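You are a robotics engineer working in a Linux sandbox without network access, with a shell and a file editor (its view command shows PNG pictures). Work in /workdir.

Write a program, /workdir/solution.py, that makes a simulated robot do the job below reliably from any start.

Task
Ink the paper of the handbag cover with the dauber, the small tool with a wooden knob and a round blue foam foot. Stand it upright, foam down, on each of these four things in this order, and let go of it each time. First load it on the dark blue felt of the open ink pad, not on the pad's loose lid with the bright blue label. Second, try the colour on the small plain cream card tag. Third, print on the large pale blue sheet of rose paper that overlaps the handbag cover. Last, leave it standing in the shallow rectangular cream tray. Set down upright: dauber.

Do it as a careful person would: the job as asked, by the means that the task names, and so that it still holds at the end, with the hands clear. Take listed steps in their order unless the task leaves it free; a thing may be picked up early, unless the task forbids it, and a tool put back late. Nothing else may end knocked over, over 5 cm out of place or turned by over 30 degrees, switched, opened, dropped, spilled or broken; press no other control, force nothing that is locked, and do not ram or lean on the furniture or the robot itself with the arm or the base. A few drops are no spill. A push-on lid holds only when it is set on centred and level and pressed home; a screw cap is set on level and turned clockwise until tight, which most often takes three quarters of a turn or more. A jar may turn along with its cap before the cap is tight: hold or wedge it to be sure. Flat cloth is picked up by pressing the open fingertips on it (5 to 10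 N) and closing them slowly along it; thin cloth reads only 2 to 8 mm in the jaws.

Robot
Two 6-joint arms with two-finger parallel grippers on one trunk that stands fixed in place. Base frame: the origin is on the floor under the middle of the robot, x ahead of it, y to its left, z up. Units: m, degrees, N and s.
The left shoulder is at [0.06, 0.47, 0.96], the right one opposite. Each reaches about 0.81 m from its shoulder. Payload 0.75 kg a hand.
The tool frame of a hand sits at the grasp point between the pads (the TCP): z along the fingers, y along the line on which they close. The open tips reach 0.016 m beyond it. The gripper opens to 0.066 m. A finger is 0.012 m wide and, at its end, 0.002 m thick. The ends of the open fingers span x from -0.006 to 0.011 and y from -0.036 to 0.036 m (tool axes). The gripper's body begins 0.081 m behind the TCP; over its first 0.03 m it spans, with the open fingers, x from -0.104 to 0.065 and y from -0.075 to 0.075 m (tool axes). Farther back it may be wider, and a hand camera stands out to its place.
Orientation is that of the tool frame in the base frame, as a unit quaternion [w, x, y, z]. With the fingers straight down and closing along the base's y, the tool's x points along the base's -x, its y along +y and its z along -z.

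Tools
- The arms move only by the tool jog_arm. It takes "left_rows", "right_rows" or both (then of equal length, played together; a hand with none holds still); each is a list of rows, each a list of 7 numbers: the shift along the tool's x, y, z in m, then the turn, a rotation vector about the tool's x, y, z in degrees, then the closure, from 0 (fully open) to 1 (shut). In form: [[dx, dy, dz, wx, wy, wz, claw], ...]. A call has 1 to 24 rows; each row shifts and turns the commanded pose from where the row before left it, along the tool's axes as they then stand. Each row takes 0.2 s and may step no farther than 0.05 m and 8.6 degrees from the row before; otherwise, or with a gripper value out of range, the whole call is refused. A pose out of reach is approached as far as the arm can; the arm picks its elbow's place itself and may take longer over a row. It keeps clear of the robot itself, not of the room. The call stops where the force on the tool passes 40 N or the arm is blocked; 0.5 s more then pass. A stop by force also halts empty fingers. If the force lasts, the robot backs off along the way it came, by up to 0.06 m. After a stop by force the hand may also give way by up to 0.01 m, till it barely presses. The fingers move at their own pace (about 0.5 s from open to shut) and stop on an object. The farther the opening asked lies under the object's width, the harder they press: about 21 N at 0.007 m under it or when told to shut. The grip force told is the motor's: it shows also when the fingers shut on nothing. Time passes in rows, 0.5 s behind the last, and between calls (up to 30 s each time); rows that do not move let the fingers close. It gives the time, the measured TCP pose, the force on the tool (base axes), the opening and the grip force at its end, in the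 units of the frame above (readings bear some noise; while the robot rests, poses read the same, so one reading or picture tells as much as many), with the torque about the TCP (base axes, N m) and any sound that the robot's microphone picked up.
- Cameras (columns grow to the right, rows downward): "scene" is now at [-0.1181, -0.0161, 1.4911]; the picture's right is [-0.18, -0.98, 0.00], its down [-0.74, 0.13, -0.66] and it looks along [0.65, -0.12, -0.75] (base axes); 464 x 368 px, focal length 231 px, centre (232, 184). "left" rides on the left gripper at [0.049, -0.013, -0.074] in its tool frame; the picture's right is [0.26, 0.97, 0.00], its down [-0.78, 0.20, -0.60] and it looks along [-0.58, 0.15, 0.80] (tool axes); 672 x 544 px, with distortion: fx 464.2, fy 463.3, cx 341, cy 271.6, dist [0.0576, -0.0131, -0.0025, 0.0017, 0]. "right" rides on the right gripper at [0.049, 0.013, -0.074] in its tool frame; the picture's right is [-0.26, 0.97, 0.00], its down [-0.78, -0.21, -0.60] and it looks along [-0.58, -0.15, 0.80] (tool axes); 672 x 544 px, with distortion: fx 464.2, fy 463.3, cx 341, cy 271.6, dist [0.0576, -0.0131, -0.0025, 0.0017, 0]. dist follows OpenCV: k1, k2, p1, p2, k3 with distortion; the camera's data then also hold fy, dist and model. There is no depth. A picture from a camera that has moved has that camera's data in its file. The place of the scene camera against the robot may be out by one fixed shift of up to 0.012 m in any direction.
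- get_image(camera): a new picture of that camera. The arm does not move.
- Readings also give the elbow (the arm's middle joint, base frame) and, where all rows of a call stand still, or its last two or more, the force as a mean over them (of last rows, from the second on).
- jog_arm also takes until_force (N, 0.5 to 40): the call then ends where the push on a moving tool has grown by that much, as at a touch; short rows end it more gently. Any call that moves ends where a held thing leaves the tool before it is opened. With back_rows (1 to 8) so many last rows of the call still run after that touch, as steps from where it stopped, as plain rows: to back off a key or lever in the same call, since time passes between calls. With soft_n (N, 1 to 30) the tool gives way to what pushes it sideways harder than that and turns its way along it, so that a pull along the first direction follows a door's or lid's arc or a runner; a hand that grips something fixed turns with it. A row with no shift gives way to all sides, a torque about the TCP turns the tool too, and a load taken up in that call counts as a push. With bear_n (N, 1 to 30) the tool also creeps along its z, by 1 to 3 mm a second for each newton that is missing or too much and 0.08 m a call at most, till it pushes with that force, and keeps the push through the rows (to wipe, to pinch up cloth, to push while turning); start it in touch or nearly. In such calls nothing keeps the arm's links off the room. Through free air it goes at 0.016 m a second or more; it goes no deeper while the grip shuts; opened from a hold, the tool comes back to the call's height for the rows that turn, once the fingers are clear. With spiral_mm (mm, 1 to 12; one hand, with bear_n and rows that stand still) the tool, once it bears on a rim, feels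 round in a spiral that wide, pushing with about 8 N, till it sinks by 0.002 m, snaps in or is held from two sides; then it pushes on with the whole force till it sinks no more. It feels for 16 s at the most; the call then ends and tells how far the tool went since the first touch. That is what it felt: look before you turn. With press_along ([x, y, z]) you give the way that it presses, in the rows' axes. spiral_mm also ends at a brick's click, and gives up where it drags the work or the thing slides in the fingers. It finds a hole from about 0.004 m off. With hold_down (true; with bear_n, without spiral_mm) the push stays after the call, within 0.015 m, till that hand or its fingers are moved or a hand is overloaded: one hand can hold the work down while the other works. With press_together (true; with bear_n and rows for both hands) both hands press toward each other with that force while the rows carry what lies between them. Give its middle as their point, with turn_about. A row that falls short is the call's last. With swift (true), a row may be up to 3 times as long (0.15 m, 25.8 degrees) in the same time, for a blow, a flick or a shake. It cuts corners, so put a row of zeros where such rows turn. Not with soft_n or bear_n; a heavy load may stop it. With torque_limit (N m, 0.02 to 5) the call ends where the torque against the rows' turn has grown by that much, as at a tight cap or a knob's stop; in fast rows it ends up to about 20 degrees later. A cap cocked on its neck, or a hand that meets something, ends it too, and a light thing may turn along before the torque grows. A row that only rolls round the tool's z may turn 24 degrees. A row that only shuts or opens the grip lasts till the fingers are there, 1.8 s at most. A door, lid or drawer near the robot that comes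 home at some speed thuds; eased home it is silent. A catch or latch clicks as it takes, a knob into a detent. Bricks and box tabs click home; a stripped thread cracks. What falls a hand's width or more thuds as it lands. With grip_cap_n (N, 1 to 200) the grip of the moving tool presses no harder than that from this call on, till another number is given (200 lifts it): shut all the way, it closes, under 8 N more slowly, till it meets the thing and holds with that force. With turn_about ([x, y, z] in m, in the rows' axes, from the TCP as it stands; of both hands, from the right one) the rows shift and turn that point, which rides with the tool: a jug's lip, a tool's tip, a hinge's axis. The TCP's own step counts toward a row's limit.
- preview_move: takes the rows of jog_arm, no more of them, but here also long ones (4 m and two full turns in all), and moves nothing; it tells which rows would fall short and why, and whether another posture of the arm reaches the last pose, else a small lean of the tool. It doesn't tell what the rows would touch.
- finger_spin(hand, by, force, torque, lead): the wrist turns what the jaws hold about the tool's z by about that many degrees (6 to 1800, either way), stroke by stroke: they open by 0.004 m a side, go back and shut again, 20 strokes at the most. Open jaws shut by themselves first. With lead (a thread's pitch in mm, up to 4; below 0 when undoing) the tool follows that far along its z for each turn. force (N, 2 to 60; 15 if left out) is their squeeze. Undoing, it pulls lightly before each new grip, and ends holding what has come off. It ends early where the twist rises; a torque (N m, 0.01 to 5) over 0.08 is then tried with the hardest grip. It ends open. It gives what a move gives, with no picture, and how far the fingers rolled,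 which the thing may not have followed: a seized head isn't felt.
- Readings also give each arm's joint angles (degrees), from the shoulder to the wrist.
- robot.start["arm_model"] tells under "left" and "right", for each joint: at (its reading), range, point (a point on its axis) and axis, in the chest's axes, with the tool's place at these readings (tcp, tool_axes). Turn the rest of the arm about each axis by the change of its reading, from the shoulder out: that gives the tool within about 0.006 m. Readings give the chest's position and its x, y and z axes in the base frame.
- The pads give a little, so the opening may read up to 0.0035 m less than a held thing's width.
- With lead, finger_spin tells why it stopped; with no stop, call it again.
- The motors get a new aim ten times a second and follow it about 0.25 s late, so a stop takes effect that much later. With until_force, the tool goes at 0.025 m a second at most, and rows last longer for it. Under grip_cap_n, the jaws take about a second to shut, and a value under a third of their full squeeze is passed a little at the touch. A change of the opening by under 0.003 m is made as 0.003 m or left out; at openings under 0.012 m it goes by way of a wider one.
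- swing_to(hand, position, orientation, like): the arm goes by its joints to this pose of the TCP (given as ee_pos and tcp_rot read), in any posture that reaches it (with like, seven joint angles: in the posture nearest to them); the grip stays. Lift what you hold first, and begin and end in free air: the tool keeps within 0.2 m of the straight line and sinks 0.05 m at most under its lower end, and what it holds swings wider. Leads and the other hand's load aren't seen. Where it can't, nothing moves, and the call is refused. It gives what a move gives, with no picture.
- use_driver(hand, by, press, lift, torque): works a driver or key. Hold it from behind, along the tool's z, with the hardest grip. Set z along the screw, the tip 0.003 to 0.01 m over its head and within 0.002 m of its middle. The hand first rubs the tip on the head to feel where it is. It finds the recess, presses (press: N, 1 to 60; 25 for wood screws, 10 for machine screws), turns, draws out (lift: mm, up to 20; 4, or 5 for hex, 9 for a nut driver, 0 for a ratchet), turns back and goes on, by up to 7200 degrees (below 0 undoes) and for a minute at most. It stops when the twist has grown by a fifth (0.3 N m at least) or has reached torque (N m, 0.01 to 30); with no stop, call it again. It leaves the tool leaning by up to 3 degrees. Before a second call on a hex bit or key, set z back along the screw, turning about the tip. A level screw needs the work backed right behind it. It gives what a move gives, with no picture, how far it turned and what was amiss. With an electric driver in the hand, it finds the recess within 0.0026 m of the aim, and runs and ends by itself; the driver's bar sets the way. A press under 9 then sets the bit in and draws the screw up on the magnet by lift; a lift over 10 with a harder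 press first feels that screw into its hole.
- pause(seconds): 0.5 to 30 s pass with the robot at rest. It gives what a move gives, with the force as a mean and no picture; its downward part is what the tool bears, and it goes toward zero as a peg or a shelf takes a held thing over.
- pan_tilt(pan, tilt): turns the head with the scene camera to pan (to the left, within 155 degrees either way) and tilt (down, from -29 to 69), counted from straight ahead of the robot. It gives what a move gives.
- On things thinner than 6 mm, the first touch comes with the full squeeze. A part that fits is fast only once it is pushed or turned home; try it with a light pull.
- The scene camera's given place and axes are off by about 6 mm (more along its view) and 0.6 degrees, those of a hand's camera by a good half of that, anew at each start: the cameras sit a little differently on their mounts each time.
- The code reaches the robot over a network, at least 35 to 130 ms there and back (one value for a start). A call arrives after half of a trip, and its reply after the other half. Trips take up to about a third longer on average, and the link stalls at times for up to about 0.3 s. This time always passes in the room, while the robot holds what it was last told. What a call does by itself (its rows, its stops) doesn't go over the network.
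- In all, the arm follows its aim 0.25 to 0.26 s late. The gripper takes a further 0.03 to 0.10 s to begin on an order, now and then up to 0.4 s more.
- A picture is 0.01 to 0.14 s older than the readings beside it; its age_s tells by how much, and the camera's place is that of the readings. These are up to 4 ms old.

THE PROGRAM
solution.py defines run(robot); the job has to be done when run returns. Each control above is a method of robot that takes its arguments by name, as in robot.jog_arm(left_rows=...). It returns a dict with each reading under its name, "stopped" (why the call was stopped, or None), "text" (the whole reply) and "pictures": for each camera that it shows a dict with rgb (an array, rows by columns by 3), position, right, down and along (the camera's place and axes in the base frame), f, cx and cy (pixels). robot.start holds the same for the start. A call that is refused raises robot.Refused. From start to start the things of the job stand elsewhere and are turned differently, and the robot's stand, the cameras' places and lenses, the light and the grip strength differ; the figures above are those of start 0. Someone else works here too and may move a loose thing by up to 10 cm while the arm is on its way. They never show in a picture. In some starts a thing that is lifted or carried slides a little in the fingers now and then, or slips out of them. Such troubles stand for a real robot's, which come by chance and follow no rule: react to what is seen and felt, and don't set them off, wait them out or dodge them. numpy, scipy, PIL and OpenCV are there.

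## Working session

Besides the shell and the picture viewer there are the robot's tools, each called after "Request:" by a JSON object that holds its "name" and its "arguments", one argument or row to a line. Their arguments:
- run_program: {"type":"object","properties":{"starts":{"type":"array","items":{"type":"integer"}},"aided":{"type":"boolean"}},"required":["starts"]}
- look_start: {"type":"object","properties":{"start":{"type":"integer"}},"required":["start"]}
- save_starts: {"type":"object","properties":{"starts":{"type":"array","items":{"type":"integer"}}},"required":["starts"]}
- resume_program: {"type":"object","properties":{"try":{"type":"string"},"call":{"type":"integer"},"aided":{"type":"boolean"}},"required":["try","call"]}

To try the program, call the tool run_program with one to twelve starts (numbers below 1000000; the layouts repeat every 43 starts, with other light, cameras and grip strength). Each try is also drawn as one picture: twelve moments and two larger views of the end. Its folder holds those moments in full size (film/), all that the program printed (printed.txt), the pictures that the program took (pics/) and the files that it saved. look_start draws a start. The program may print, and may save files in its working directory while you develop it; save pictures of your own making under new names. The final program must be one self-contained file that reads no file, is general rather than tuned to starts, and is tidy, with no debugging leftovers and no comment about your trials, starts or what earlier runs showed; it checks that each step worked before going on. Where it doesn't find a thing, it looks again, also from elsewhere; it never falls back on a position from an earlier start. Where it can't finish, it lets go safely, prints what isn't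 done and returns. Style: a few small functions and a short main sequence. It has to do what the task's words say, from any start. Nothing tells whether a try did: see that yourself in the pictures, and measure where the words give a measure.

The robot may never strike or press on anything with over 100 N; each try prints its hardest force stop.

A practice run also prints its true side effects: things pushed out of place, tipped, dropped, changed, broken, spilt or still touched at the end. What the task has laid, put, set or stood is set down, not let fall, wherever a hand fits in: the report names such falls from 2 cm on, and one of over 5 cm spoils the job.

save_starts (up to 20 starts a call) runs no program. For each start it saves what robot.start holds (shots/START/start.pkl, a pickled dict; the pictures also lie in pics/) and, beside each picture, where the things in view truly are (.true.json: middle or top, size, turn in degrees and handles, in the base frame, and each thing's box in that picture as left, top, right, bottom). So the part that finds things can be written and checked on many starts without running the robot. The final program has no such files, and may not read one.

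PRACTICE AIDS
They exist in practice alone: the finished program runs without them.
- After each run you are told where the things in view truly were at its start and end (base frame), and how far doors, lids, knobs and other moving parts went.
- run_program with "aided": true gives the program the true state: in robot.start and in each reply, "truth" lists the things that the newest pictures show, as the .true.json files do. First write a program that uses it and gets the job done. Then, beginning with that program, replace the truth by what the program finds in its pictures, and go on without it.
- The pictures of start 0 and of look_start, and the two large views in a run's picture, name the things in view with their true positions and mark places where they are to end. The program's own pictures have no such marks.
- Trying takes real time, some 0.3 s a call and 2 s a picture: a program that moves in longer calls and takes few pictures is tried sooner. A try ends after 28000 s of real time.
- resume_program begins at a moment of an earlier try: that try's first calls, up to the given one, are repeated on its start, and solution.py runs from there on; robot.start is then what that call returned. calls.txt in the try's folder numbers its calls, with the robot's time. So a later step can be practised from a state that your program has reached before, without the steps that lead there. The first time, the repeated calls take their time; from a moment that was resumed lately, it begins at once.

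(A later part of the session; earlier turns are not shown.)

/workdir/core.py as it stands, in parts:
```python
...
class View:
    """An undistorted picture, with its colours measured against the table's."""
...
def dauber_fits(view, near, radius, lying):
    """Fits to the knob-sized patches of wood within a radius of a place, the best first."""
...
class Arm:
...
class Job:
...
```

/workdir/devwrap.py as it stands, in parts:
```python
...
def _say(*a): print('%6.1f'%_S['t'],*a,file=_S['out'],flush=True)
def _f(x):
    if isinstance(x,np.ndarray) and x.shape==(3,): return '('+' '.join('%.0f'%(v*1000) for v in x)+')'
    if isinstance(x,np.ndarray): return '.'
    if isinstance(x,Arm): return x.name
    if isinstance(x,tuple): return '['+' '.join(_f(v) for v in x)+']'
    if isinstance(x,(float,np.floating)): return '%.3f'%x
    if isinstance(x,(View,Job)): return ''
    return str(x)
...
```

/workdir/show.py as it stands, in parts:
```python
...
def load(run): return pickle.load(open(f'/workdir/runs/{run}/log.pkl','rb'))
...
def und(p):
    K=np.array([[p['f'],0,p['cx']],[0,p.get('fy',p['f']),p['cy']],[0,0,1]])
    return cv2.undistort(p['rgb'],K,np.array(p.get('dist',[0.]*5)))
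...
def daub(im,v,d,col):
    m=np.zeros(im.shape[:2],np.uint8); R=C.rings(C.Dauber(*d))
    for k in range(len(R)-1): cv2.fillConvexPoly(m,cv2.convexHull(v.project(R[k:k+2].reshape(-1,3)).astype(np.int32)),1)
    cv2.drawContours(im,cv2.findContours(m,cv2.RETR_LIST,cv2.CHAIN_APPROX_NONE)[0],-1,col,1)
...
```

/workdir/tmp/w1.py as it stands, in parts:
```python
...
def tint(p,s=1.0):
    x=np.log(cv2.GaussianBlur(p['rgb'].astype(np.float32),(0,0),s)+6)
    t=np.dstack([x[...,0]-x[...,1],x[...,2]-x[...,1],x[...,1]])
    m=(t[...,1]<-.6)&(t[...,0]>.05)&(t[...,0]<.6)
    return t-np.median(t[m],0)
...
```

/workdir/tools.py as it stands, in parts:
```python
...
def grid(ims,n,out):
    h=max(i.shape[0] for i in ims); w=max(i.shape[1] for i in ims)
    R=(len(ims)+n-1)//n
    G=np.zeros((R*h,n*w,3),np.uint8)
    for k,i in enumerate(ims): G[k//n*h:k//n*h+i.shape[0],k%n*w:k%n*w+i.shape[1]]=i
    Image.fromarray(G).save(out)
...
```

View /workdir/runs/018_start34/film.png

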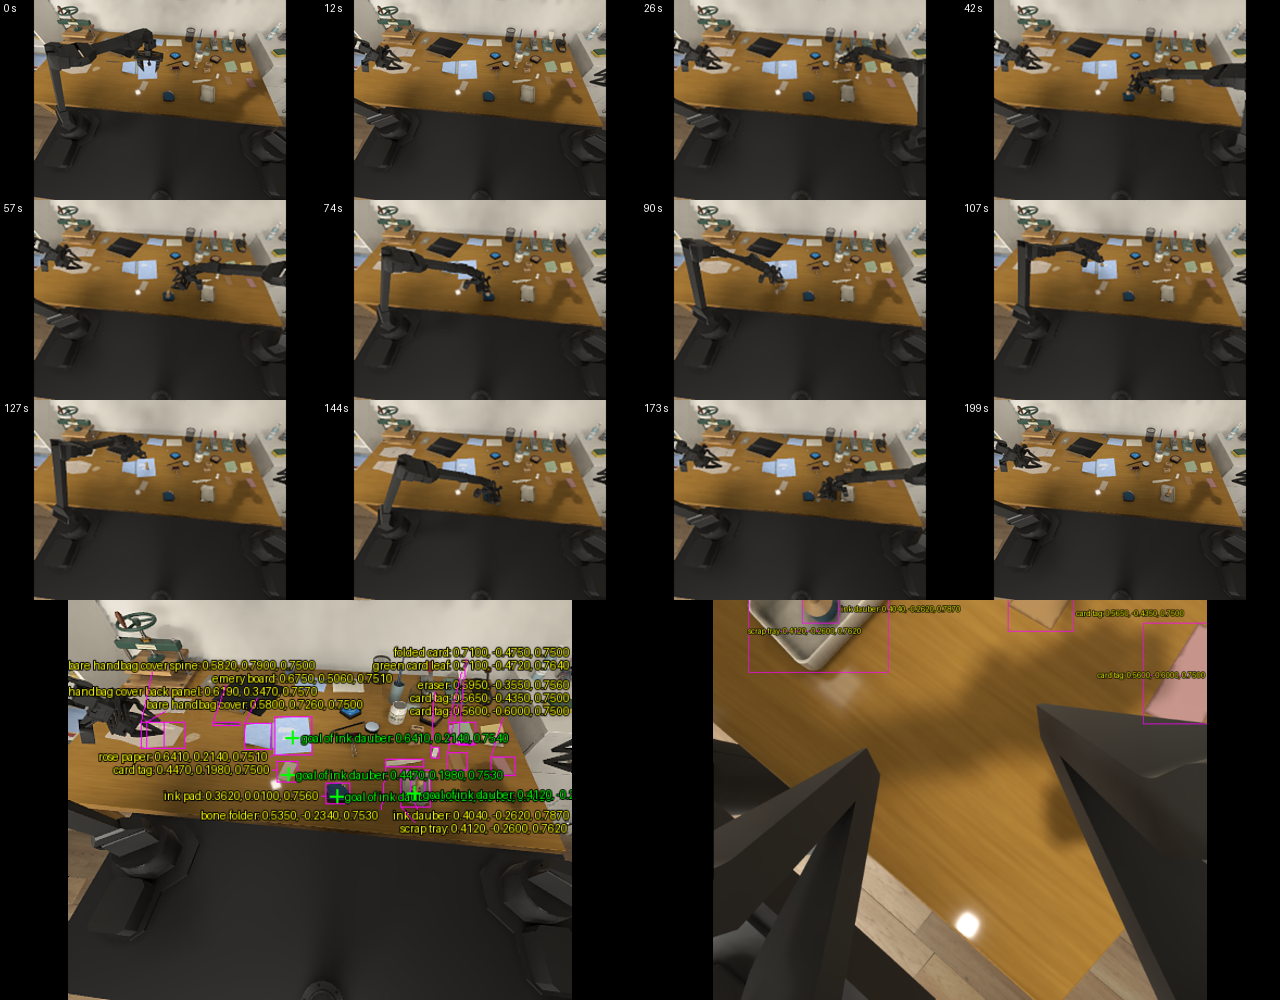

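```bash
cd /workdir; ls runs/018_start34 runs/018_start34/pics runs/018_start34/film | head -120; sed -n 1,12p runs/018_start34/calls.txt | cut -c1-300; cat show.py
```

```text
runs/018_start34:
calls.txt
film
film.png
pics
printed.txt
solution.py

runs/018_start34/film:
00_0s.png
01_12s.png
02_26s.png
03_42s.png
04_57s.png
05_74s.png
06_90s.png
07_107s.png
08_127s.png
09_144s.png
10_173s.png
11_199s.png

runs/018_start34/pics:
000_left.json
000_left.png
000_right.json
000_right.png
000_scene.json
000_scene.png
009_scene.json
009_scene.png
010_scene.json
010_scene.png
014_right.json
014_right.png
017_right.json
017_right.png
020_right.json
020_right.png
029_right.json
029_right.png
031_right.json
031_right.png
034_right.json
034_right.png
054_right.json
054_right.png
060_left.json
060_left.png
063_left.json
063_left.png
071_left.json
071_left.png
074_left.json
074_left.png
076_left.json
076_left.png
092_left.json
092_left.png
095_left.json
095_left.png
097_left.json
097_left.png
105_left.json
105_left.png
108_left.json
108_left.png
110_left.json
110_left.png
127_left.json
127_left.png
130_left.json
130_left.png
132_left.json
132_left.png
138_scene.json
138_scene.png
159_right.json
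159_right.png
161_right.json
161_right.png
169_right.json
169_right.png
171_right.json
171_right.png
174_right.json
174_right.png
191_right.json
191_right.png
1 2.3 s swing_to
2 4.1 s jog_arm
3 6.0 s jog_arm
4 8.4 s swing_to
5 10.3 s jog_arm
6 12.1 s jog_arm
7 12.2 s get_image
8 14.8 s get_image
9 17.8 s jog_arm
10 20.7 s jog_arm
11 20.8 s get_image
12 23.0 s jog_arm
import sys,pickle,numpy as np,cv2
from tools import grid
import core as C
from types import SimpleNamespace as NS
def load(run): return pickle.load(open(f'/workdir/runs/{run}/log.pkl','rb'))
def view(e):
    c,p,tr,a,L=e
    return C.View(p,NS(pos=a[0],axes=a[1],width=a[2],holding=lambda:a[3]) if a else None)
def und(p):
    K=np.array([[p['f'],0,p['cx']],[0,p.get('fy',p['f']),p['cy']],[0,0,1]])
    return cv2.undistort(p['rgb'],K,np.array(p.get('dist',[0.]*5)))
def box(im,v,name,pos,ang,col):
    k=C.KINDS[name]; g=C.level_grid(0,.15,.001); P=g[C.beyond(g,k,ang)<0]+pos+C.UP*(k.rim-k.floor)
    cv2.polylines(im,[cv2.convexHull(v.project(P).astype(np.int32))],True,col,2)
def daub(im,v,d,col):
    m=np.zeros(im.shape[:2],np.uint8); R=C.rings(C.Dauber(*d))
    for k in range(len(R)-1): cv2.fillConvexPoly(m,cv2.convexHull(v.project(R[k:k+2].reshape(-1,3)).astype(np.int32)),1)
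    cv2.drawContours(im,cv2.findContours(m,cv2.RETR_LIST,cv2.CHAIN_APPROX_NONE)[0],-1,col,1)
def draw(e,label='',scale=.6):
    v=view(e); im=und(e[1])
    for n,ar,r in e[4]:
        if n=='find_spot' and r: box(im,v,ar[0],r[0],r[1],(255,0,0))
        if n=='dauber_fits' and r: daub(im,v,r[0][1],(255,0,0)); label+=' %.2f'%r[0][0]
    im=cv2.resize(im,None,fx=scale,fy=scale,interpolation=cv2.INTER_AREA) if e[0]!='scene' else im
    cv2.putText(im,label,(6,18),0,.55,(255,255,255),1); return im
if __name__=='__main__':
    ims=[]
    for a in sys.argv[1:]:
        run,idx=a.split(':'); L=load(run)
        for i in map(int,idx.split(',')): ims.append(draw(L[i],f'{run[4:]} #{i%len(L)}'))
    grid(ims,4,'/workdir/tmp/a.png')
```

```bash
cd /workdir; cat > tmp/sheet.py <<'EOF'
import sys,glob,cv2,os,numpy as np
sys.path.insert(0,'/workdir')
from tools import grid
ims=[]
for a in sys.argv[1:]:
    run,idx=a.split(':')
    for i in idx.split(','):
        f=glob.glob(f'/workdir/runs/{run}/pics/{int(i):03d}_*.png')[0]
        im=cv2.imread(f)[...,::-1].copy()
        im=cv2.resize(im,(403,326),interpolation=cv2.INTER_AREA)
        cv2.putText(im,run[4:]+' '+os.path.basename(f)[:-4],(6,18),0,.55,(255,255,255),1); ims.append(im)
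grid(ims,4,'/workdir/tmp/a.png')
EOF
for s in 36 38 39; do ls runs/018_start$s/pics/*.png | xargs -n1 basename | tr '\n' ' '; echo; done; python tmp/sheet.py 018_start34:105,108,110,127,130,132,138; cat runs/018_start34/pics/110_left.json
```

```text
000_left.png 000_right.png 000_scene.png 009_scene.png 010_scene.png 014_right.png 017_right.png 020_right.png 027_right.png 030_right.png 032_right.png 047_right.png 051_right.png 053_right.png 059_right.png 062_right.png 064_right.png 079_right.png 090_left.png 093_left.png 100_left.png 102_left.png 105_left.png 120_left.png 123_left.png 126_left.png 132_scene.png 157_right.png 159_right.png 166_right.png 169_right.png 171_right.png 186_right.png 
000_left.png 000_right.png 000_scene.png 009_scene.png 010_scene.png 014_right.png 017_right.png 019_right.png 028_right.png 030_right.png 032_right.png 045_right.png 048_right.png 051_right.png 057_right.png 059_right.png 061_right.png 075_right.png 086_left.png 088_left.png 096_left.png 098_left.png 100_left.png 115_left.png 119_left.png 121_left.png 126_scene.png 149_right.png 152_scene.png 155_right.png 158_scene.png 161_left.png 167_right.png 169_right.png 177_right.png 181_right.png 183_right.png 192_right.png 
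000_left.png 000_right.png 000_scene.png 009_scene.png 010_scene.png 014_right.png 017_right.png 019_right.png 028_right.png 031_right.png 033_right.png 046_right.png 050_right.png 052_right.png 058_right.png 061_right.png 063_right.png 075_right.png 085_left.png 088_left.png 095_left.png 098_left.png 100_left.png 117_left.png 121_left.png 123_left.png 128_scene.png 153_right.png 158_scene.png 161_left.png 167_right.png 169_right.png 176_right.png 178_right.png 181_right.png 189_right.png 
{"position": [0.6318, 0.2055, 0.9165], "right": [-0.5463, -0.8254, 0.1428], "down": [-0.8291, 0.557, 0.0483], "along": [-0.1194, -0.092, -0.9885], "f": 464.2, "cx": 341.0, "cy": 271.6, "fy": 463.3, "dist": [0.0576, -0.0131, -0.0025, 0.0017, 0], "model": "radial", "age_s": 0.021}
```

View /workdir/tmp/a.png

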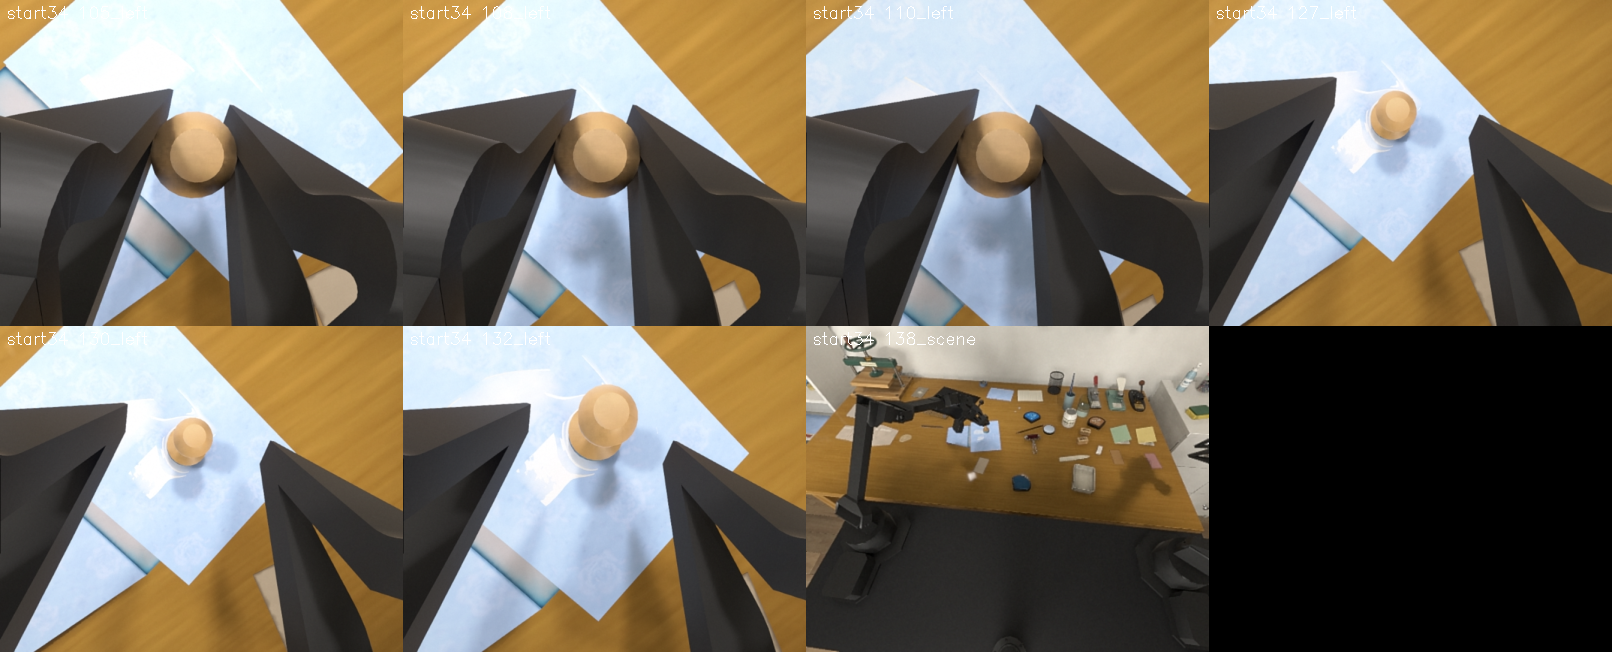

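```bash
cd /workdir; python tmp/sheet.py 018_start38:126,149,152,155,158,161,167,169 018_start39:128,153,158,161; cat runs/018_start38/pics/149_right.json; echo; cat runs/018_start39/pics/153_right.json
```

```text
{"position": [0.3977, -0.0053, 0.9763], "right": [0.8972, -0.416, -0.1486], "down": [-0.4127, -0.9093, 0.0535], "along": [-0.1574, 0.0134, -0.9875], "f": 464.2, "cx": 341.0, "cy": 271.6, "fy": 463.3, "dist": [0.0576, -0.0131, -0.0025, 0.0017, 0], "model": "radial", "age_s": 0.04}
{"position": [0.4452, 0.0021, 0.9679], "right": [0.8591, -0.4903, -0.1471], "down": [-0.4863, -0.8714, 0.064], "along": [-0.1596, 0.0164, -0.987], "f": 464.2, "cx": 341.0, "cy": 271.6, "fy": 463.3, "dist": [0.0576, -0.0131, -0.0025, 0.0017, 0], "model": "radial", "age_s": 0.041}
```

View /workdir/tmp/a.png

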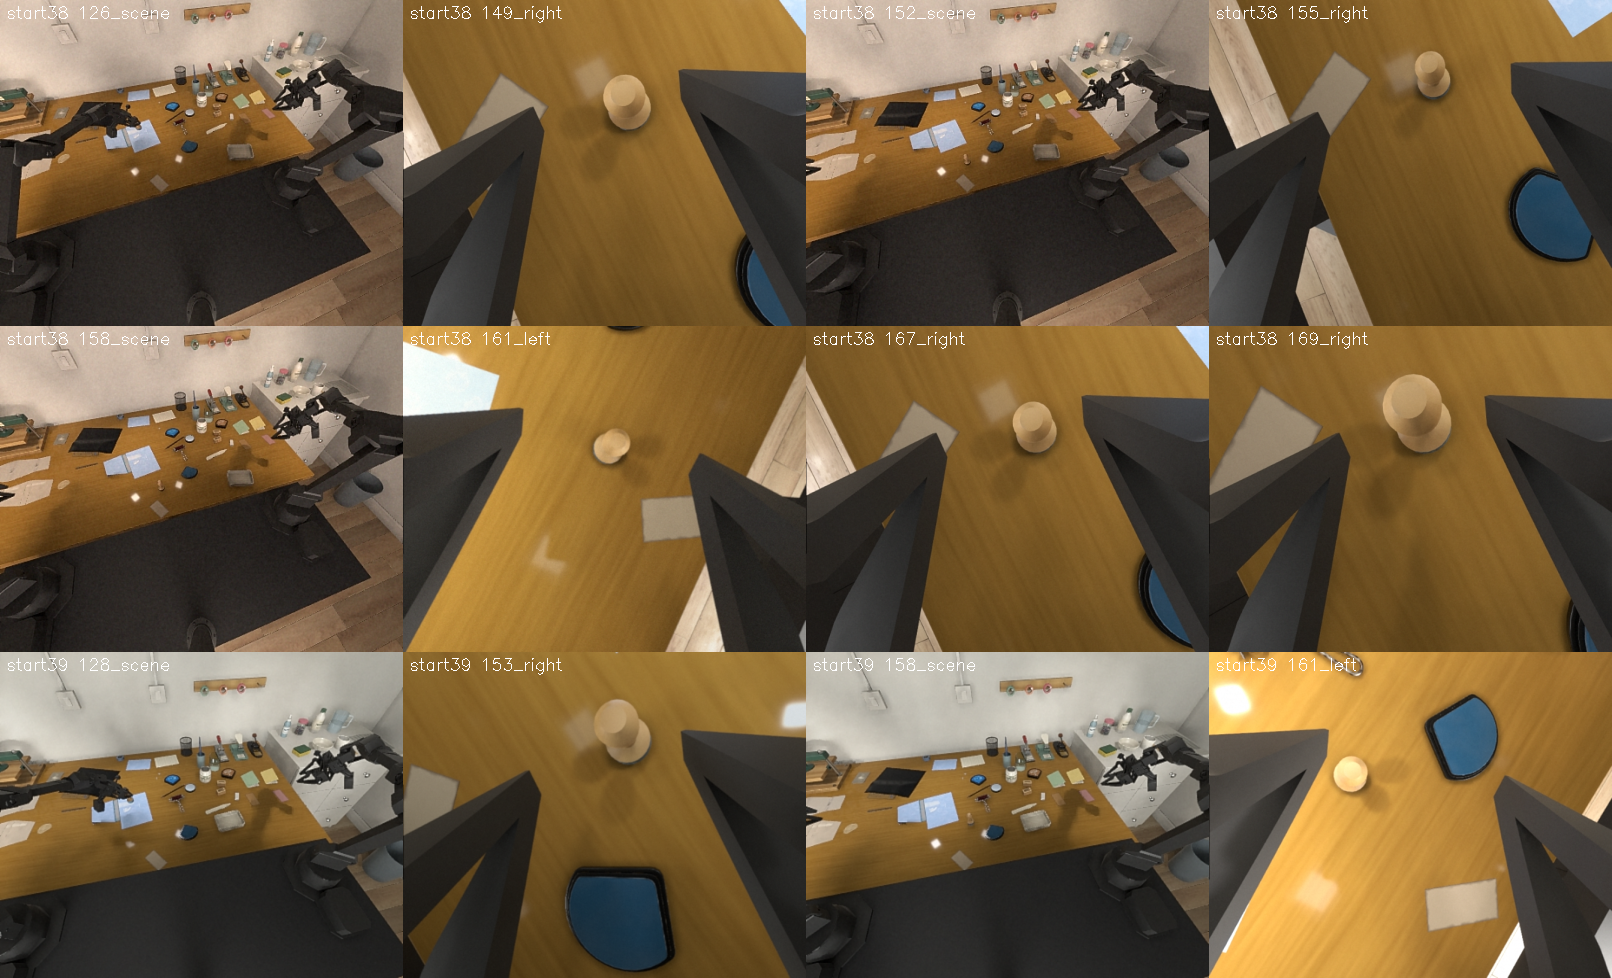

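```bash
cd /workdir; cat > tmp/miss.py <<'EOF'
import sys,json,cv2,numpy as np
sys.path.insert(0,'/workdir')
import core as C
from show import und,daub
from tools import grid
def pic(run,name):
    p=json.load(open(f'runs/{run}/pics/{name}.json')); p['rgb']=cv2.imread(f'runs/{run}/pics/{name}.png')[...,::-1].copy(); return p
ims=[]
for run,name,px in (('018_start38','149_right',(370,155)),('018_start38','155_right',(368,112)),('018_start39','153_right',(355,115)),('018_start38','167_right',(375,155))):
    p=pic(run,name); v=C.View(p)
    ray=np.linalg.solve(v.matrix,[*px,1]); near=v.origin+ray*(C.TABLE+C.KNOB-v.origin[2])/ray[2]
    fits=C.dauber_fits(v,near,.15,False)
    print(run,name,near.round(3),[(round(q,2),d.knob.round(3),d.axis.round(2)) for q,d in fits[:3]])
    im=und(p)
    for q,d in fits[:2]: daub(im,v,d,(255,0,0))
    x,y=px; sl=np.s_[max(y-100,0):max(y-100,0)+220,x-120:x+120]
    ims.append(cv2.resize(im[sl],(400,366)))
    u=np.clip(v.unlike_wood/0.5*255,0,255).astype(np.uint8); ims.append(cv2.resize(cv2.cvtColor(u,cv2.COLOR_GRAY2RGB)[sl],(400,366)))
    print('knob tint',v.tint[y,x].round(2))
grid(ims,4,'tmp/a.png')
EOF
python tmp/miss.py
```

```text
018_start38 149_right [0.398 0.032 0.803] [(np.float64(0.97), array([0.397, 0.029, 0.806]), array([0.01, 0.02, 1.  ])), (np.float64(0.32), array([0.386, 0.045, 0.807]), array([-0.24,  0.19,  0.95]))]
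knob tint [-0.11  0.51  0.42]
018_start38 155_right [0.395 0.031 0.803] [(np.float64(0.53), array([0.396, 0.024, 0.8  ]), array([ 0.04, -0.07,  1.  ])), (np.float64(0.36), array([0.372, 0.04 , 0.808]), array([ 0.07, -0.02,  1.  ])), (np.float64(0.0), array([0.266, 0.047, 0.803]), array([-0.04, -0.02,  1.  ]))]
knob tint [-0.11  0.53  0.42]
018_start39 153_right [0.45  0.05  0.803] [(np.float64(0.88), array([0.449, 0.046, 0.81 ]), array([-0.06,  0.05,  1.  ])), (np.float64(0.17), array([0.433, 0.051, 0.808]), array([-0.07,  0.07,  0.99])), (np.float64(0.04), array([ 0.562, -0.001,  0.792]), array([-0.02, -0.01,  1.  ]))]
knob tint [-0.11  0.5   0.48]
018_start38 167_right [0.397 0.032 0.803] [(np.float64(0.98), array([0.397, 0.028, 0.806]), array([0.01, 0.02, 1.  ])), (np.float64(0.28), array([0.382, 0.05 , 0.804]), array([-0.03,  0.06,  1.  ]))]
knob tint [-0.12  0.53  0.43]
```

View /workdir/tmp/a.png

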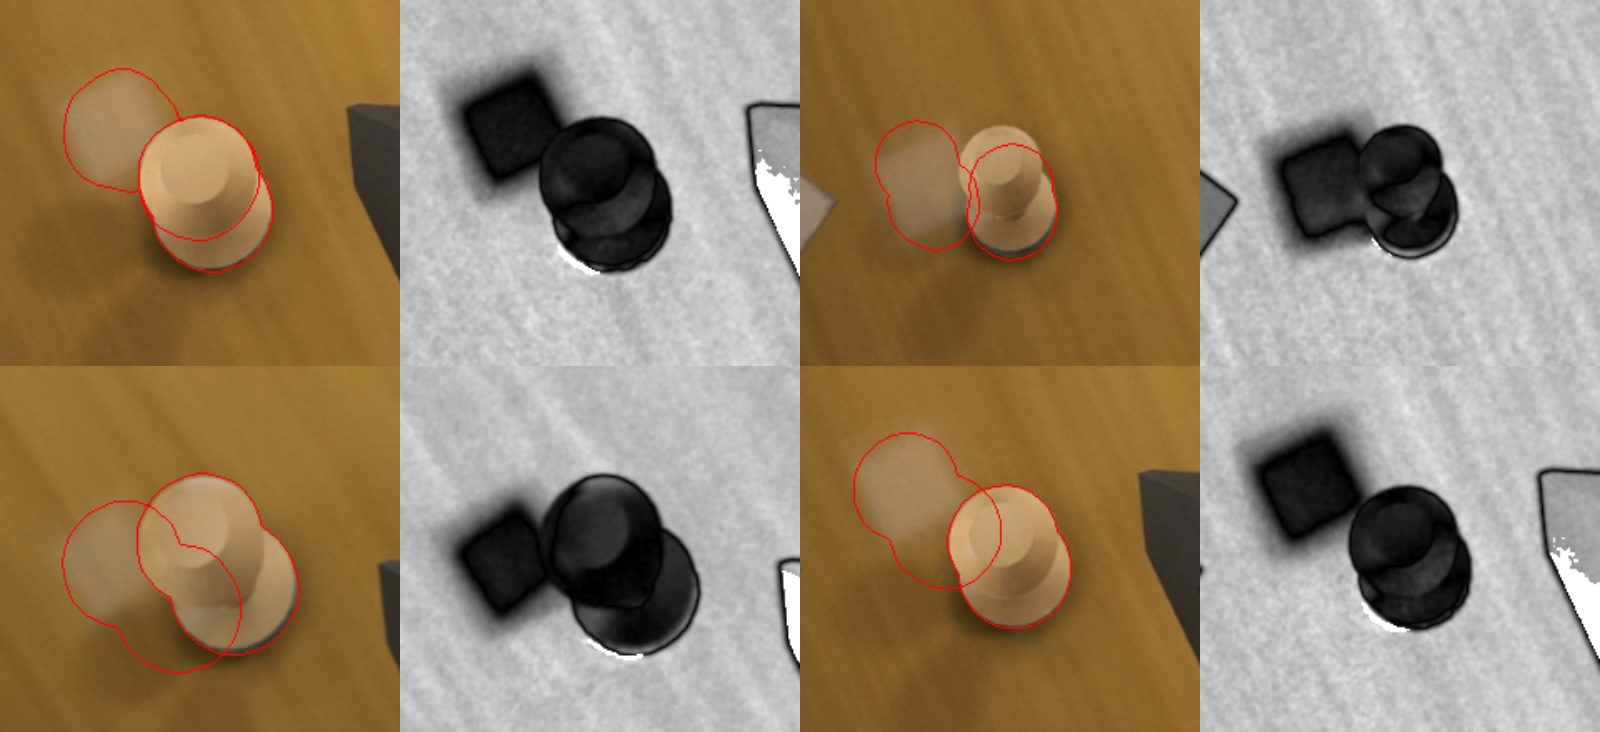

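```bash
cd /workdir; cat > tmp/miss2.py <<'EOF'
import sys,json,cv2,numpy as np,time,importlib
sys.path.insert(0,'/workdir')
C=importlib.import_module(sys.argv[1] if len(sys.argv)>1 else 'core')
def pic(run,name):
    p=json.load(open(f'runs/{run}/pics/{name}.json')); p['rgb']=cv2.imread(f'runs/{run}/pics/{name}.png')[...,::-1].copy(); return p
rng=np.random.default_rng(0)
for run,name,px in (('018_start38','149_right',(370,155)),('018_start38','155_right',(368,112)),('018_start39','153_right',(355,115)),('018_start38','167_right',(375,155))):
    p=pic(run,name); v=C.View(p)
    ray=np.linalg.solve(v.matrix,[*px,1]); near=v.origin+ray*(C.TABLE+C.KNOB-v.origin[2])/ray[2]
    t=time.time()
    print(run,name,[round(float(C.dauber_fits(v,near+rng.normal(0,.004,3),.15,False)[0][0]),2) for _ in range(16)],round((time.time()-t)/16,2))
EOF
python tmp/miss2.py; ls tmp/*.py; nproc; ls runs | cut -d_ -f1 | uniq -c; ls runs/*/log.pkl | wc -l; cat devwrap.py
```

```text
018_start38 149_right [0.97, 0.97, 0.96, 0.97, 0.96, 0.97, 0.96, 0.97, 0.96, 0.97, 0.97, 0.97, 0.97, 0.96, 0.97, 0.97] 0.14
018_start38 155_right [0.57, 0.56, 0.91, 0.75, 0.91, 0.56, 0.9, 0.91, 0.92, 0.92, 0.57, 0.56, 0.78, 0.91, 0.56, 0.91] 0.18
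018_start39 153_right [0.61, 0.89, 0.87, 0.88, 0.88, 0.88, 0.88, 0.76, 0.87, 0.88, 0.87, 0.88, 0.84, 0.88, 0.88, 0.87] 0.27
018_start38 167_right [0.95, 0.97, 0.96, 0.96, 0.97, 0.97, 0.97, 0.97, 0.97, 0.97, 0.97, 0.97, 0.98, 0.97, 0.97, 0.97] 0.13
tmp/cache_d.py
tmp/core_v2.py
tmp/core_v4.py
tmp/core_v5.py
tmp/core_v6.py
tmp/core_v7.py
tmp/core_v8.py
tmp/core_v9.py
tmp/cover.py
tmp/dbg.py
tmp/fan.py
tmp/fm.py
tmp/miss.py
tmp/miss2.py
tmp/replay_d.py
tmp/replay_s.py
tmp/sheet.py
tmp/t_d.py
tmp/t_d2.py
tmp/t_d3.py
tmp/t_edge.py
tmp/t_hand.py
tmp/t_ly.py
tmp/t_ly2.py
tmp/t_q.py
tmp/t_sc2.py
tmp/t_scene.py
tmp/t_spot.py
tmp/t_spot2.py
tmp/t_sw.py
tmp/t_wake.py
tmp/v1.py
tmp/v2.py
tmp/w1.py
tmp/w2.py
2
      1 002
      1 004
      1 005
      1 006
      2 007
      8 008
      1 009
      8 010
     12 011
     10 012
      6 013
      6 014
      6 015
      6 016
      6 017
     10 018
73


# ======== development logging only ========
import pickle as _pk, traceback as _tb, time as _tm
_LOG=[]; _S={'t':0,'truth':None,'out':None,'tag':''}
def _say(*a): print('%6.1f'%_S['t'],*a,file=_S['out'],flush=True)
def _f(x):
    if isinstance(x,np.ndarray) and x.shape==(3,): return '('+' '.join('%.0f'%(v*1000) for v in x)+')'
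    if isinstance(x,np.ndarray): return '.'
    if isinstance(x,Arm): return x.name
    if isinstance(x,tuple): return '['+' '.join(_f(v) for v in x)+']'
    if isinstance(x,(float,np.floating)): return '%.3f'%x
    if isinstance(x,(View,Job)): return ''
    return str(x)
def _true(n):
    for t in _S['truth'] or []:
        if t['name']==n and 'centre' in t and not(n=='card tag' and t['centre'][1]<-.3): return t
_NM={'pad':'ink pad','tag':'card tag','paper':'rose paper','tray':'scrap tray'}
class _R:
    def __init__(s,r): s.r=r; s.start=r.start; s.Refused=r.Refused
    def __getattr__(s,n):
        def f(**k):
            o=getattr(s.r,n)(**k)
            _S['t']=o.get('time_s',_S['t'])
            if n=='get_image':
                _S['truth']=o.get('truth'); _S['pic']=o['pictures'][k['camera']]
                _LOG.append([k['camera'],_S['pic'],_S['truth'],None,[]])
                d=_true('ink dauber'); _say('PIC',len(_LOG)-1,k['camera'],'true dauber',(_f(np.array(d['centre'])),d['tilt']) if d else '')
            if o.get('stopped'): _say('STOPPED',o['text'][:300])
            if 'sound' in o.get('text','').lower(): _say('SOUND',[l for l in o['text'].split('\n') if 'sound' in l.lower()])
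            return o
        return f
def _wrap(o,n,kind):
    g=o[n] if isinstance(o,dict) else getattr(o,n)
    def f(*a,**k):
        if kind=='step': _say('>>',n,*map(_f,a))
        r=g(*a,**k)
        if kind=='see':
            _say('  ',n,*map(_f,a),'->',_f(r) if n!='dauber_fits' else ' '.join(_f(x) for x in r[:2])); _LOG[-1][4].append((n,[x for x in a[1:]],tuple(r) if isinstance(r,tuple) else [(q,tuple(d)) for q,d in r] if isinstance(r,list) else r))
        if kind=='arm':
            A=a[0]; _say('  ',A.name,n,_f(a[1]) if len(a)>1 else '','at',_f(A.pos),'err',_f(A.pos-a[1]) if n=='move' else '','F',A.force,'w',A.width,np.round(A.lag[:,[0,1,3]].ravel(),1) if n=='move' else '')
        if kind=='look': A=a[0].arm; _LOG[-1][3]=(A.pos,A.axes,A.width,A.holding())
        if n=='stands_on':
            d=_true('ink dauber'); t=_true(_NM.get(a[1]))
            e=_f(np.array(d['centre'])-t['centre']) if d and t else ''
            _say('RESULT',a[1],r,e,d['tilt'] if d else ''); _S.setdefault('res',[]).append(f"{a[1]}:{int(r)}{e}")
        return r
    if isinstance(o,dict): o[n]=f
    else: setattr(o,n,f)
for _n in('find_spot','dauber_fits','find_room'): _wrap(globals(),_n,'see')
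for _n in('move','grip','lower_to_touch','swing'): _wrap(Arm,_n,'arm')
_wrap(Job,'look','look')
for _n in [n for n in vars(Job) if not n.startswith('_') and n not in('views','dauber_places','look','use','scene')]: _wrap(Job,_n,'step')
_run=run
def run(robot):
    _S['out']=open('out.txt','w'); _S['res']=[]; _LOG.clear()
    try: _run(_R(robot))
    except Exception: _say(_tb.format_exc()); print('CRASH',_tb.format_exc()[-400:])
    finally:
        print(' '.join(_S['res']),'t',_S['t'])
        _pk.dump([(c,p,tr,a,[(n,[tuple(x) if isinstance(x,tuple) else x for x in ar],r) for n,ar,r in L]) for c,p,tr,a,L in _LOG],open('log.pkl','wb'))
```

```bash
cd /workdir; cat runs/018_start38/pics/167_right.json; echo; cat runs/018_start39/pics/167_right.json; echo; cat > tmp/miss3.py <<'EOF'
import sys,json,cv2,numpy as np,time,importlib
sys.path.insert(0,'/workdir')
C=importlib.import_module(sys.argv[1] if len(sys.argv)>1 else 'core')
def pic(run,name):
    p=json.load(open(f'runs/{run}/pics/{name}.json')); p['rgb']=cv2.imread(f'runs/{run}/pics/{name}.png')[...,::-1].copy(); return p
rng=np.random.default_rng(0)
for run,name,px in (('018_start38','149_right',(370,155)),('018_start38','155_right',(368,112)),('018_start39','153_right',(355,115))):
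    p=pic(run,name); v=C.View(p)
    ray=np.linalg.solve(v.matrix,[*px,1]); near=v.origin+ray*(C.TABLE+C.KNOB-v.origin[2])/ray[2]
    for dz in (-.02,-.012,0,.012,.02,.03):
        print(run,name,dz,[round(float(C.dauber_fits(v,near+np.r_[rng.normal(0,.004,2),dz],.15,False)[0][0]),2) for _ in range(8)])
EOF
python tmp/miss3.py; cat tmp/replay_d.py
```

```text
{"position": [0.3961, -0.0054, 0.9896], "right": [0.8909, -0.4276, -0.1528], "down": [-0.4223, -0.904, 0.067], "along": [-0.1667, 0.0048, -0.986], "f": 464.2, "cx": 341.0, "cy": 271.6, "fy": 463.3, "dist": [0.0576, -0.0131, -0.0025, 0.0017, 0], "model": "radial", "age_s": 0.015}
{"position": [0.4575, 0.0106, 0.9865], "right": [0.8557, -0.4967, -0.1452], "down": [-0.4933, -0.8677, 0.061], "along": [-0.1562, 0.0195, -0.9875], "f": 464.2, "cx": 341.0, "cy": 271.6, "fy": 463.3, "dist": [0.0576, -0.0131, -0.0025, 0.0017, 0], "model": "radial", "age_s": 0.028}
018_start38 149_right -0.02 [0.54, 0.9, 0.89, 0.88, 0.54, 0.53, 0.54, 0.55]
018_start38 149_right -0.012 [0.93, 0.75, 0.94, 0.94, 0.93, 0.94, 0.94, 0.93]
018_start38 149_right 0 [0.97, 0.97, 0.97, 0.97, 0.97, 0.96, 0.96, 0.97]
018_start38 149_right 0.012 [0.96, 0.96, 0.96, 0.96, 0.95, 0.96, 0.96, 0.96]
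018_start38 149_right 0.02 [0.92, 0.93, 0.92, 0.93, 0.92, 0.93, 0.93, 0.92]
018_start38 149_right 0.03 [0.87, 0.71, 0.87, 0.86, 0.86, 0.87, 0.86, 0.86]
018_start38 155_right -0.02 [0.51, 0.52, 0.51, 0.47, 0.51, 0.67, 0.68, 0.63]
018_start38 155_right -0.012 [0.53, 0.53, 0.52, 0.54, 0.86, 0.54, 0.52, 0.54]
018_start38 155_right 0 [0.55, 0.89, 0.58, 0.86, 0.56, 0.57, 0.57, 0.57]
018_start38 155_right 0.012 [0.91, 0.9, 0.38, 0.39, 0.63, 0.89, 0.92, 0.91]
018_start38 155_right 0.02 [0.87, 0.7, 0.87, 0.84, 0.86, 0.88, 0.87, 0.85]
018_start38 155_right 0.03 [0.79, 0.77, 0.79, 0.78, 0.76, 0.75, 0.8, 0.76]
018_start39 153_right -0.02 [0.77, 0.45, 0.43, 0.45, 0.78, 0.51, 0.4, 0.47]
018_start39 153_right -0.012 [0.82, 0.8, 0.82, 0.83, 0.46, 0.6, 0.84, 0.83]
018_start39 153_right 0 [0.88, 0.88, 0.89, 0.87, 0.87, 0.88, 0.89, 0.88]
018_start39 153_right 0.012 [0.89, 0.89, 0.88, 0.89, 0.86, 0.87, 0.88, 0.88]
018_start39 153_right 0.02 [0.84, 0.86, 0.86, 0.85, 0.87, 0.86, 0.86, 0.86]
018_start39 153_right 0.03 [0.81, 0.81, 0.82, 0.8, 0.81, 0.81, 0.8, 0.82]
import sys,glob,time; sys.path.insert(0,'/workdir')
import numpy as np, core as C, show
from tools import thing,grid
rows=[];ims=[]
for d in sorted(glob.glob('/workdir/runs/'+sys.argv[1])):
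    run=d.split('/')[-1]
    for i,e in enumerate(show.load(run)):
        for n,ar,r in e[4]:
            if n!='dauber_fits' or not e[2]: continue
            t=thing(e[2],'ink dauber'); v=show.view(e); t0=time.time()
            F=C.dauber_fits(v,*ar); dt=time.time()-t0
            T=np.array(t['centre'])+[0,0,.02] if t and t['tilt']<10 else np.zeros(3)
            good=[f for f in F if C.apart(f[1].knob,T)<.03]; bad=[f[0] for f in F if C.apart(f[1].knob,T)>=.03]
            q=good[0][0] if good else 0
            if e[0]=='scene':
                if q<=max(bad+[0]): print('scene rank',run,i,q,max(bad))
                continue
            rows.append((q if T.any() and C.apart(T,ar[0])<ar[1] else np.nan,max(bad+[0]),dt))
            if rows[-1][0]<.8 or rows[-1][1]>.5:
                print(run,i,np.round(rows[-1],2)); e=list(e); e[4]=[(n,ar,[(f[0],tuple(f[1])) for f in (good if rows[-1][1]<=.5 else [f for f in F if f[0]==max(bad)])])]; ims.append(show.draw(e,f'{run} {i}'))
print(np.round(np.nanpercentile(rows,[0,5,50,95,100],axis=0),2))
if ims: grid(ims[:16],4,'/workdir/tmp/a.png')
```

```bash
cd /workdir; cat > devtrace.py <<'EOF'

# ---- dev: true places after every call of the paper's set-down
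_sd=Job.set_down; _lu=Job.line_up; _pl=Arm.play
def _lu2(s,name,spot):
    r=_lu(s,name,spot); _S['trace']=name=='paper'; return r
def _pl2(a,aims):
    _pl(a,aims)
    if _S.get('trace'):
        o=a.robot.r.get_image(camera=a.name); T={t['name']:t for t in o['truth'] if 'centre' in t}
        d,p=T.get('ink dauber'),T.get('rose paper')
        _say('TRACE aim',_f(a.aim[0]),'pos',_f(a.pos),'F',a.force,'w',a.width,'dauber',(_f(np.array(d['centre'])),d['tilt']) if d else '','paper',_f(np.array(p['centre'])) if p else '',np.round(a.joints,1))
def _sd2(s,*a):
    _sd(s,*a)
    if _S.get('trace'): raise KeyboardInterrupt
Job.line_up=_lu2; Arm.play=_pl2; Job.set_down=_sd2
_run2=run
def run(robot):
    _S['trace']=False
    try: _run2(robot)
    except KeyboardInterrupt: pass
EOF
cat core.py devwrap.py devtrace.py > solution.py
```

```text
(no output)
```

Request:
{"name": "run_program", "arguments": {
  "starts": [34,36],
  "aided": true
}}

```text
start 34: the program ran to its end; ended at 125 s after 112 calls; force stops 0; side effects: none; picture: runs/019_start34/film.png
truly, at the start (base frame, m): ink dauber middle [0.675, -0.189, 0.783], turned 21.0 degrees; ink pad middle [0.362, 0.01, 0.756], turned -126.0 degrees; card tag middle [0.446, 0.198, 0.75], turned -101.0 degrees; rose paper middle [0.618, 0.197, 0.751], its own corners [[0.502, 0.253, 0.75], [0.527, 0.107, 0.75], [0.734, 0.142, 0.75], [0.709, 0.288, 0.751]], 100% lying open; scrap tray top [0.412, -0.26, 0.753], turned 85.0 degrees; handbag cover middle [0.641, 0.225, 0.75], turned -80.0 degrees; brayer middle [0.597, -0.04, 0.753], turned -78.0 degrees; handbag cover spine middle [0.63, 0.288, 0.751], turned to -0.4 degrees (shut 90.0, open 0.0); brayer roller middle [0.647, -0.029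, 0.761], turned to 0.0 degrees (shut 0.0, open 360.0); handbag cover back panel middle [0.619, 0.347, 0.757], turned to -7.8 degrees (shut 90.0, open 0.0); card tag middle [0.56, -0.6, 0.75], turned -81.0 degrees; pencil middle [0.707, -0.015, 0.754], turned -62.0 degrees; bone folder middle [0.535, -0.234, 0.753], turned -76.0 degrees; scrap tray middle [0.412, -0.26, 0.762], turned 173.0 degrees; glue jar lid middle [0.71, -0.114, 0.756], turned -90.0 degrees
truly, at the end (base frame, m): ink dauber middle [0.618, 0.204, 0.784], turned 102.0 degrees; ink pad middle [0.362, 0.01, 0.756], turned -126.0 degrees; card tag middle [0.446, 0.198, 0.75], turned -101.0 degrees; rose paper middle [0.618, 0.198, 0.751], its own corners [[0.502, 0.253, 0.75], [0.527, 0.107, 0.75], [0.734, 0.143, 0.75], [0.709, 0.288, 0.751]], 100% lying open; scrap tray top [0.412, -0.26, 0.753], turned 85.0 degrees; handbag cover middle [0.641, 0.225, 0.75], turned -80.0 degrees; handbag cover spine middle [0.63, 0.288, 0.75], turned to -0.3 degrees (shut 90.0, open 0.0); handbag cover back panel middle [0.619, 0.347, 0.757], turned to -7.8 degrees (shut 90.0, open 0.0); brayer roller middle [0.647, -0.029, 0.761], turned to 0.0 degrees (shut 0.0, open 360.0); brayer middle [0.597, -0.04, 0.753], turned -78.0 degrees; pencil middle [0.707, -0.015, 0.754], turned -62.0 degrees; card tag middle [0.56, -0.6, 0.75], turned -81.0 degrees; emery board middle [0.675, 0.506, 0.751], turned -89.0 degrees; ink pad lid middle [0.8, -0.02, 0.755], turned -90.0 degrees; card tag middle [0.565, -0.435, 0.75], turned -84.0 degrees; glue jar lid middle [0.71, -0.114, 0.756], turned -90.0 degrees
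truly, parts that move: handbag cover spine turns from 90 (shut) to 0 (open) degrees: -0.4 at the start, -0.4 to -0.3 on the way, -0.3 at the end; brayer roller turns from 0 (shut) to 360 (open) degrees: 0 at the start, 0 to 0 on the way, 0 at the end; handbag cover back panel turns from 90 (shut) to 0 (open) degrees: -7.8 at the start, -7.8 to -7.8 on the way, -7.8 at the end; bare handbag cover spine turns from 90 (shut) to 0 (open) degrees: 0 at the start, 0 to 0 on the way, 0 at the end; green card leaf turns from 180 (shut) to 0 (open) degrees: 158 at the start, 158 to 158 on the way, 158 at the end; yellow card leaf turns from 180 (shut) to 0 (open) degrees: 158 at the start, 158 to 158 on the way, 158 at the end
pad:1(-1 -2 39) tag:1(6 3 33) t 124.4

start 36: the program ran to its end; ended at 129 s after 113 calls; force stops 0; side effects: none; picture: runs/019_start36/film.png
truly, at the start (base frame, m): ink dauber middle [0.676, -0.3, 0.783], turned 113.0 degrees; ink pad middle [0.374, -0.079, 0.756], turned 169.0 degrees; card tag middle [0.278, 0.114, 0.75], turned 171.0 degrees; rose paper middle [0.618, 0.097, 0.751], its own corners [[0.502, 0.153, 0.75], [0.527, 0.007, 0.75], [0.734, 0.042, 0.75], [0.709, 0.188, 0.751]], 100% lying open; scrap tray top [0.327, -0.34, 0.753], turned 136.0 degrees; scrap tray middle [0.327, -0.34, 0.762], turned -136.0 degrees; bone folder middle [0.535, -0.334, 0.753], turned -76.0 degrees; rubber stamp middle [0.64, -0.375, 0.763], turned -78.0 degrees; eraser middle [0.595, -0.455, 0.756], turned -20.0 degrees; brayer middle [0.597, -0.14, 0.753], turned -78.0 degrees; handbag cover middle [0.641, 0.125, 0.75], turned -80.0 degrees; handbag cover spine middle [0.63, 0.188, 0.751], turned to -0.4 degrees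 (shut 90.0, open 0.0); card tag middle [0.565, -0.535, 0.75], turned -84.0 degrees; handbag cover back panel middle [0.619, 0.247, 0.757], turned to -7.8 degrees (shut 90.0, open 0.0); brayer roller middle [0.647, -0.129, 0.761], turned to 0.0 degrees (shut 0.0, open 360.0); handbag cover flap middle [0.615, 0.272, 0.75], turned to 90.3 degrees (shut 90.0, open 0.0)
truly, at the end (base frame, m): ink dauber middle [0.616, 0.102, 0.784], turned -141.0 degrees; ink pad middle [0.374, -0.079, 0.756], turned 169.0 degrees; card tag middle [0.278, 0.115, 0.75], turned 171.0 degrees; rose paper middle [0.641, 0.112, 0.751], its own corners [[0.522, 0.161, 0.75], [0.555, 0.017, 0.75], [0.759, 0.063, 0.75], [0.727, 0.207, 0.751]], 100% lying open; scrap tray top [0.327, -0.34, 0.753], turned 136.0 degrees; handbag cover middle [0.641, 0.125, 0.75], turned -80.0 degrees; handbag cover spine middle [0.63, 0.188, 0.75], turned to -0.4 degrees (shut 90.0, open 0.0); handbag cover back panel middle [0.619, 0.247, 0.757], turned to -7.8 degrees (shut 90.0, open 0.0); brayer roller middle [0.647, -0.129, 0.761], turned to 0.0 degrees (shut 0.0, open 360.0); brayer middle [0.597, -0.14, 0.753], turned -78.0 degrees; pencil middle [0.707, -0.115, 0.754], turned -62.0 degrees; scrap tray middle [0.327, -0.34, 0.762], turned -136.0 degrees; emery board middle [0.675, 0.406, 0.751], turned -89.0 degrees; card tag middle [0.565, -0.535, 0.75], turned -84.0 degrees; ink pad lid middle [0.8, -0.12, 0.755], turned -90.0 degrees; eraser middle [0.595, -0.455, 0.756], turned -20.0 degrees
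truly, parts that move: handbag cover spine turns from 90 (shut) to 0 (open) degrees: -0.4 at the start, -0.4 to -0.4 on the way, -0.4 at the end; handbag cover back panel turns from 90 (shut) to 0 (open) degrees: -7.8 at the start, -7.8 to -7.8 on the way, -7.8 at the end; brayer roller turns from 0 (shut) to 360 (open) degrees: 0 at the start, 0 to 0 on the way, 0 at the end; handbag cover flap turns from 90 (shut) to 0 (open) degrees: 90.3 at the start, 90.3 to 90.3 on the way, 90.3 at the end; bare handbag cover spine turns from 90 (shut) to 0 (open) degrees: 0 at the start, 0 to 0 on the way, 0 at the end; bare handbag cover back panel turns from 90 (shut) to 0 (open) degrees: 0 at the start, 0 to 0 on the way, 0 at the end; handbag cover top strip turns from 90 (shut) to 0 (open) degrees: 97.9 at the start, 97.9 to 97.9 on the way, 97.9 at the end; green card leaf turns from 180 (shut) to 0 (open) degrees: 158 at the start, 158 to 158 on the way, 158 at the end
pad:1(1 -3 39) tag:1(2 3 33) t 128.7
```

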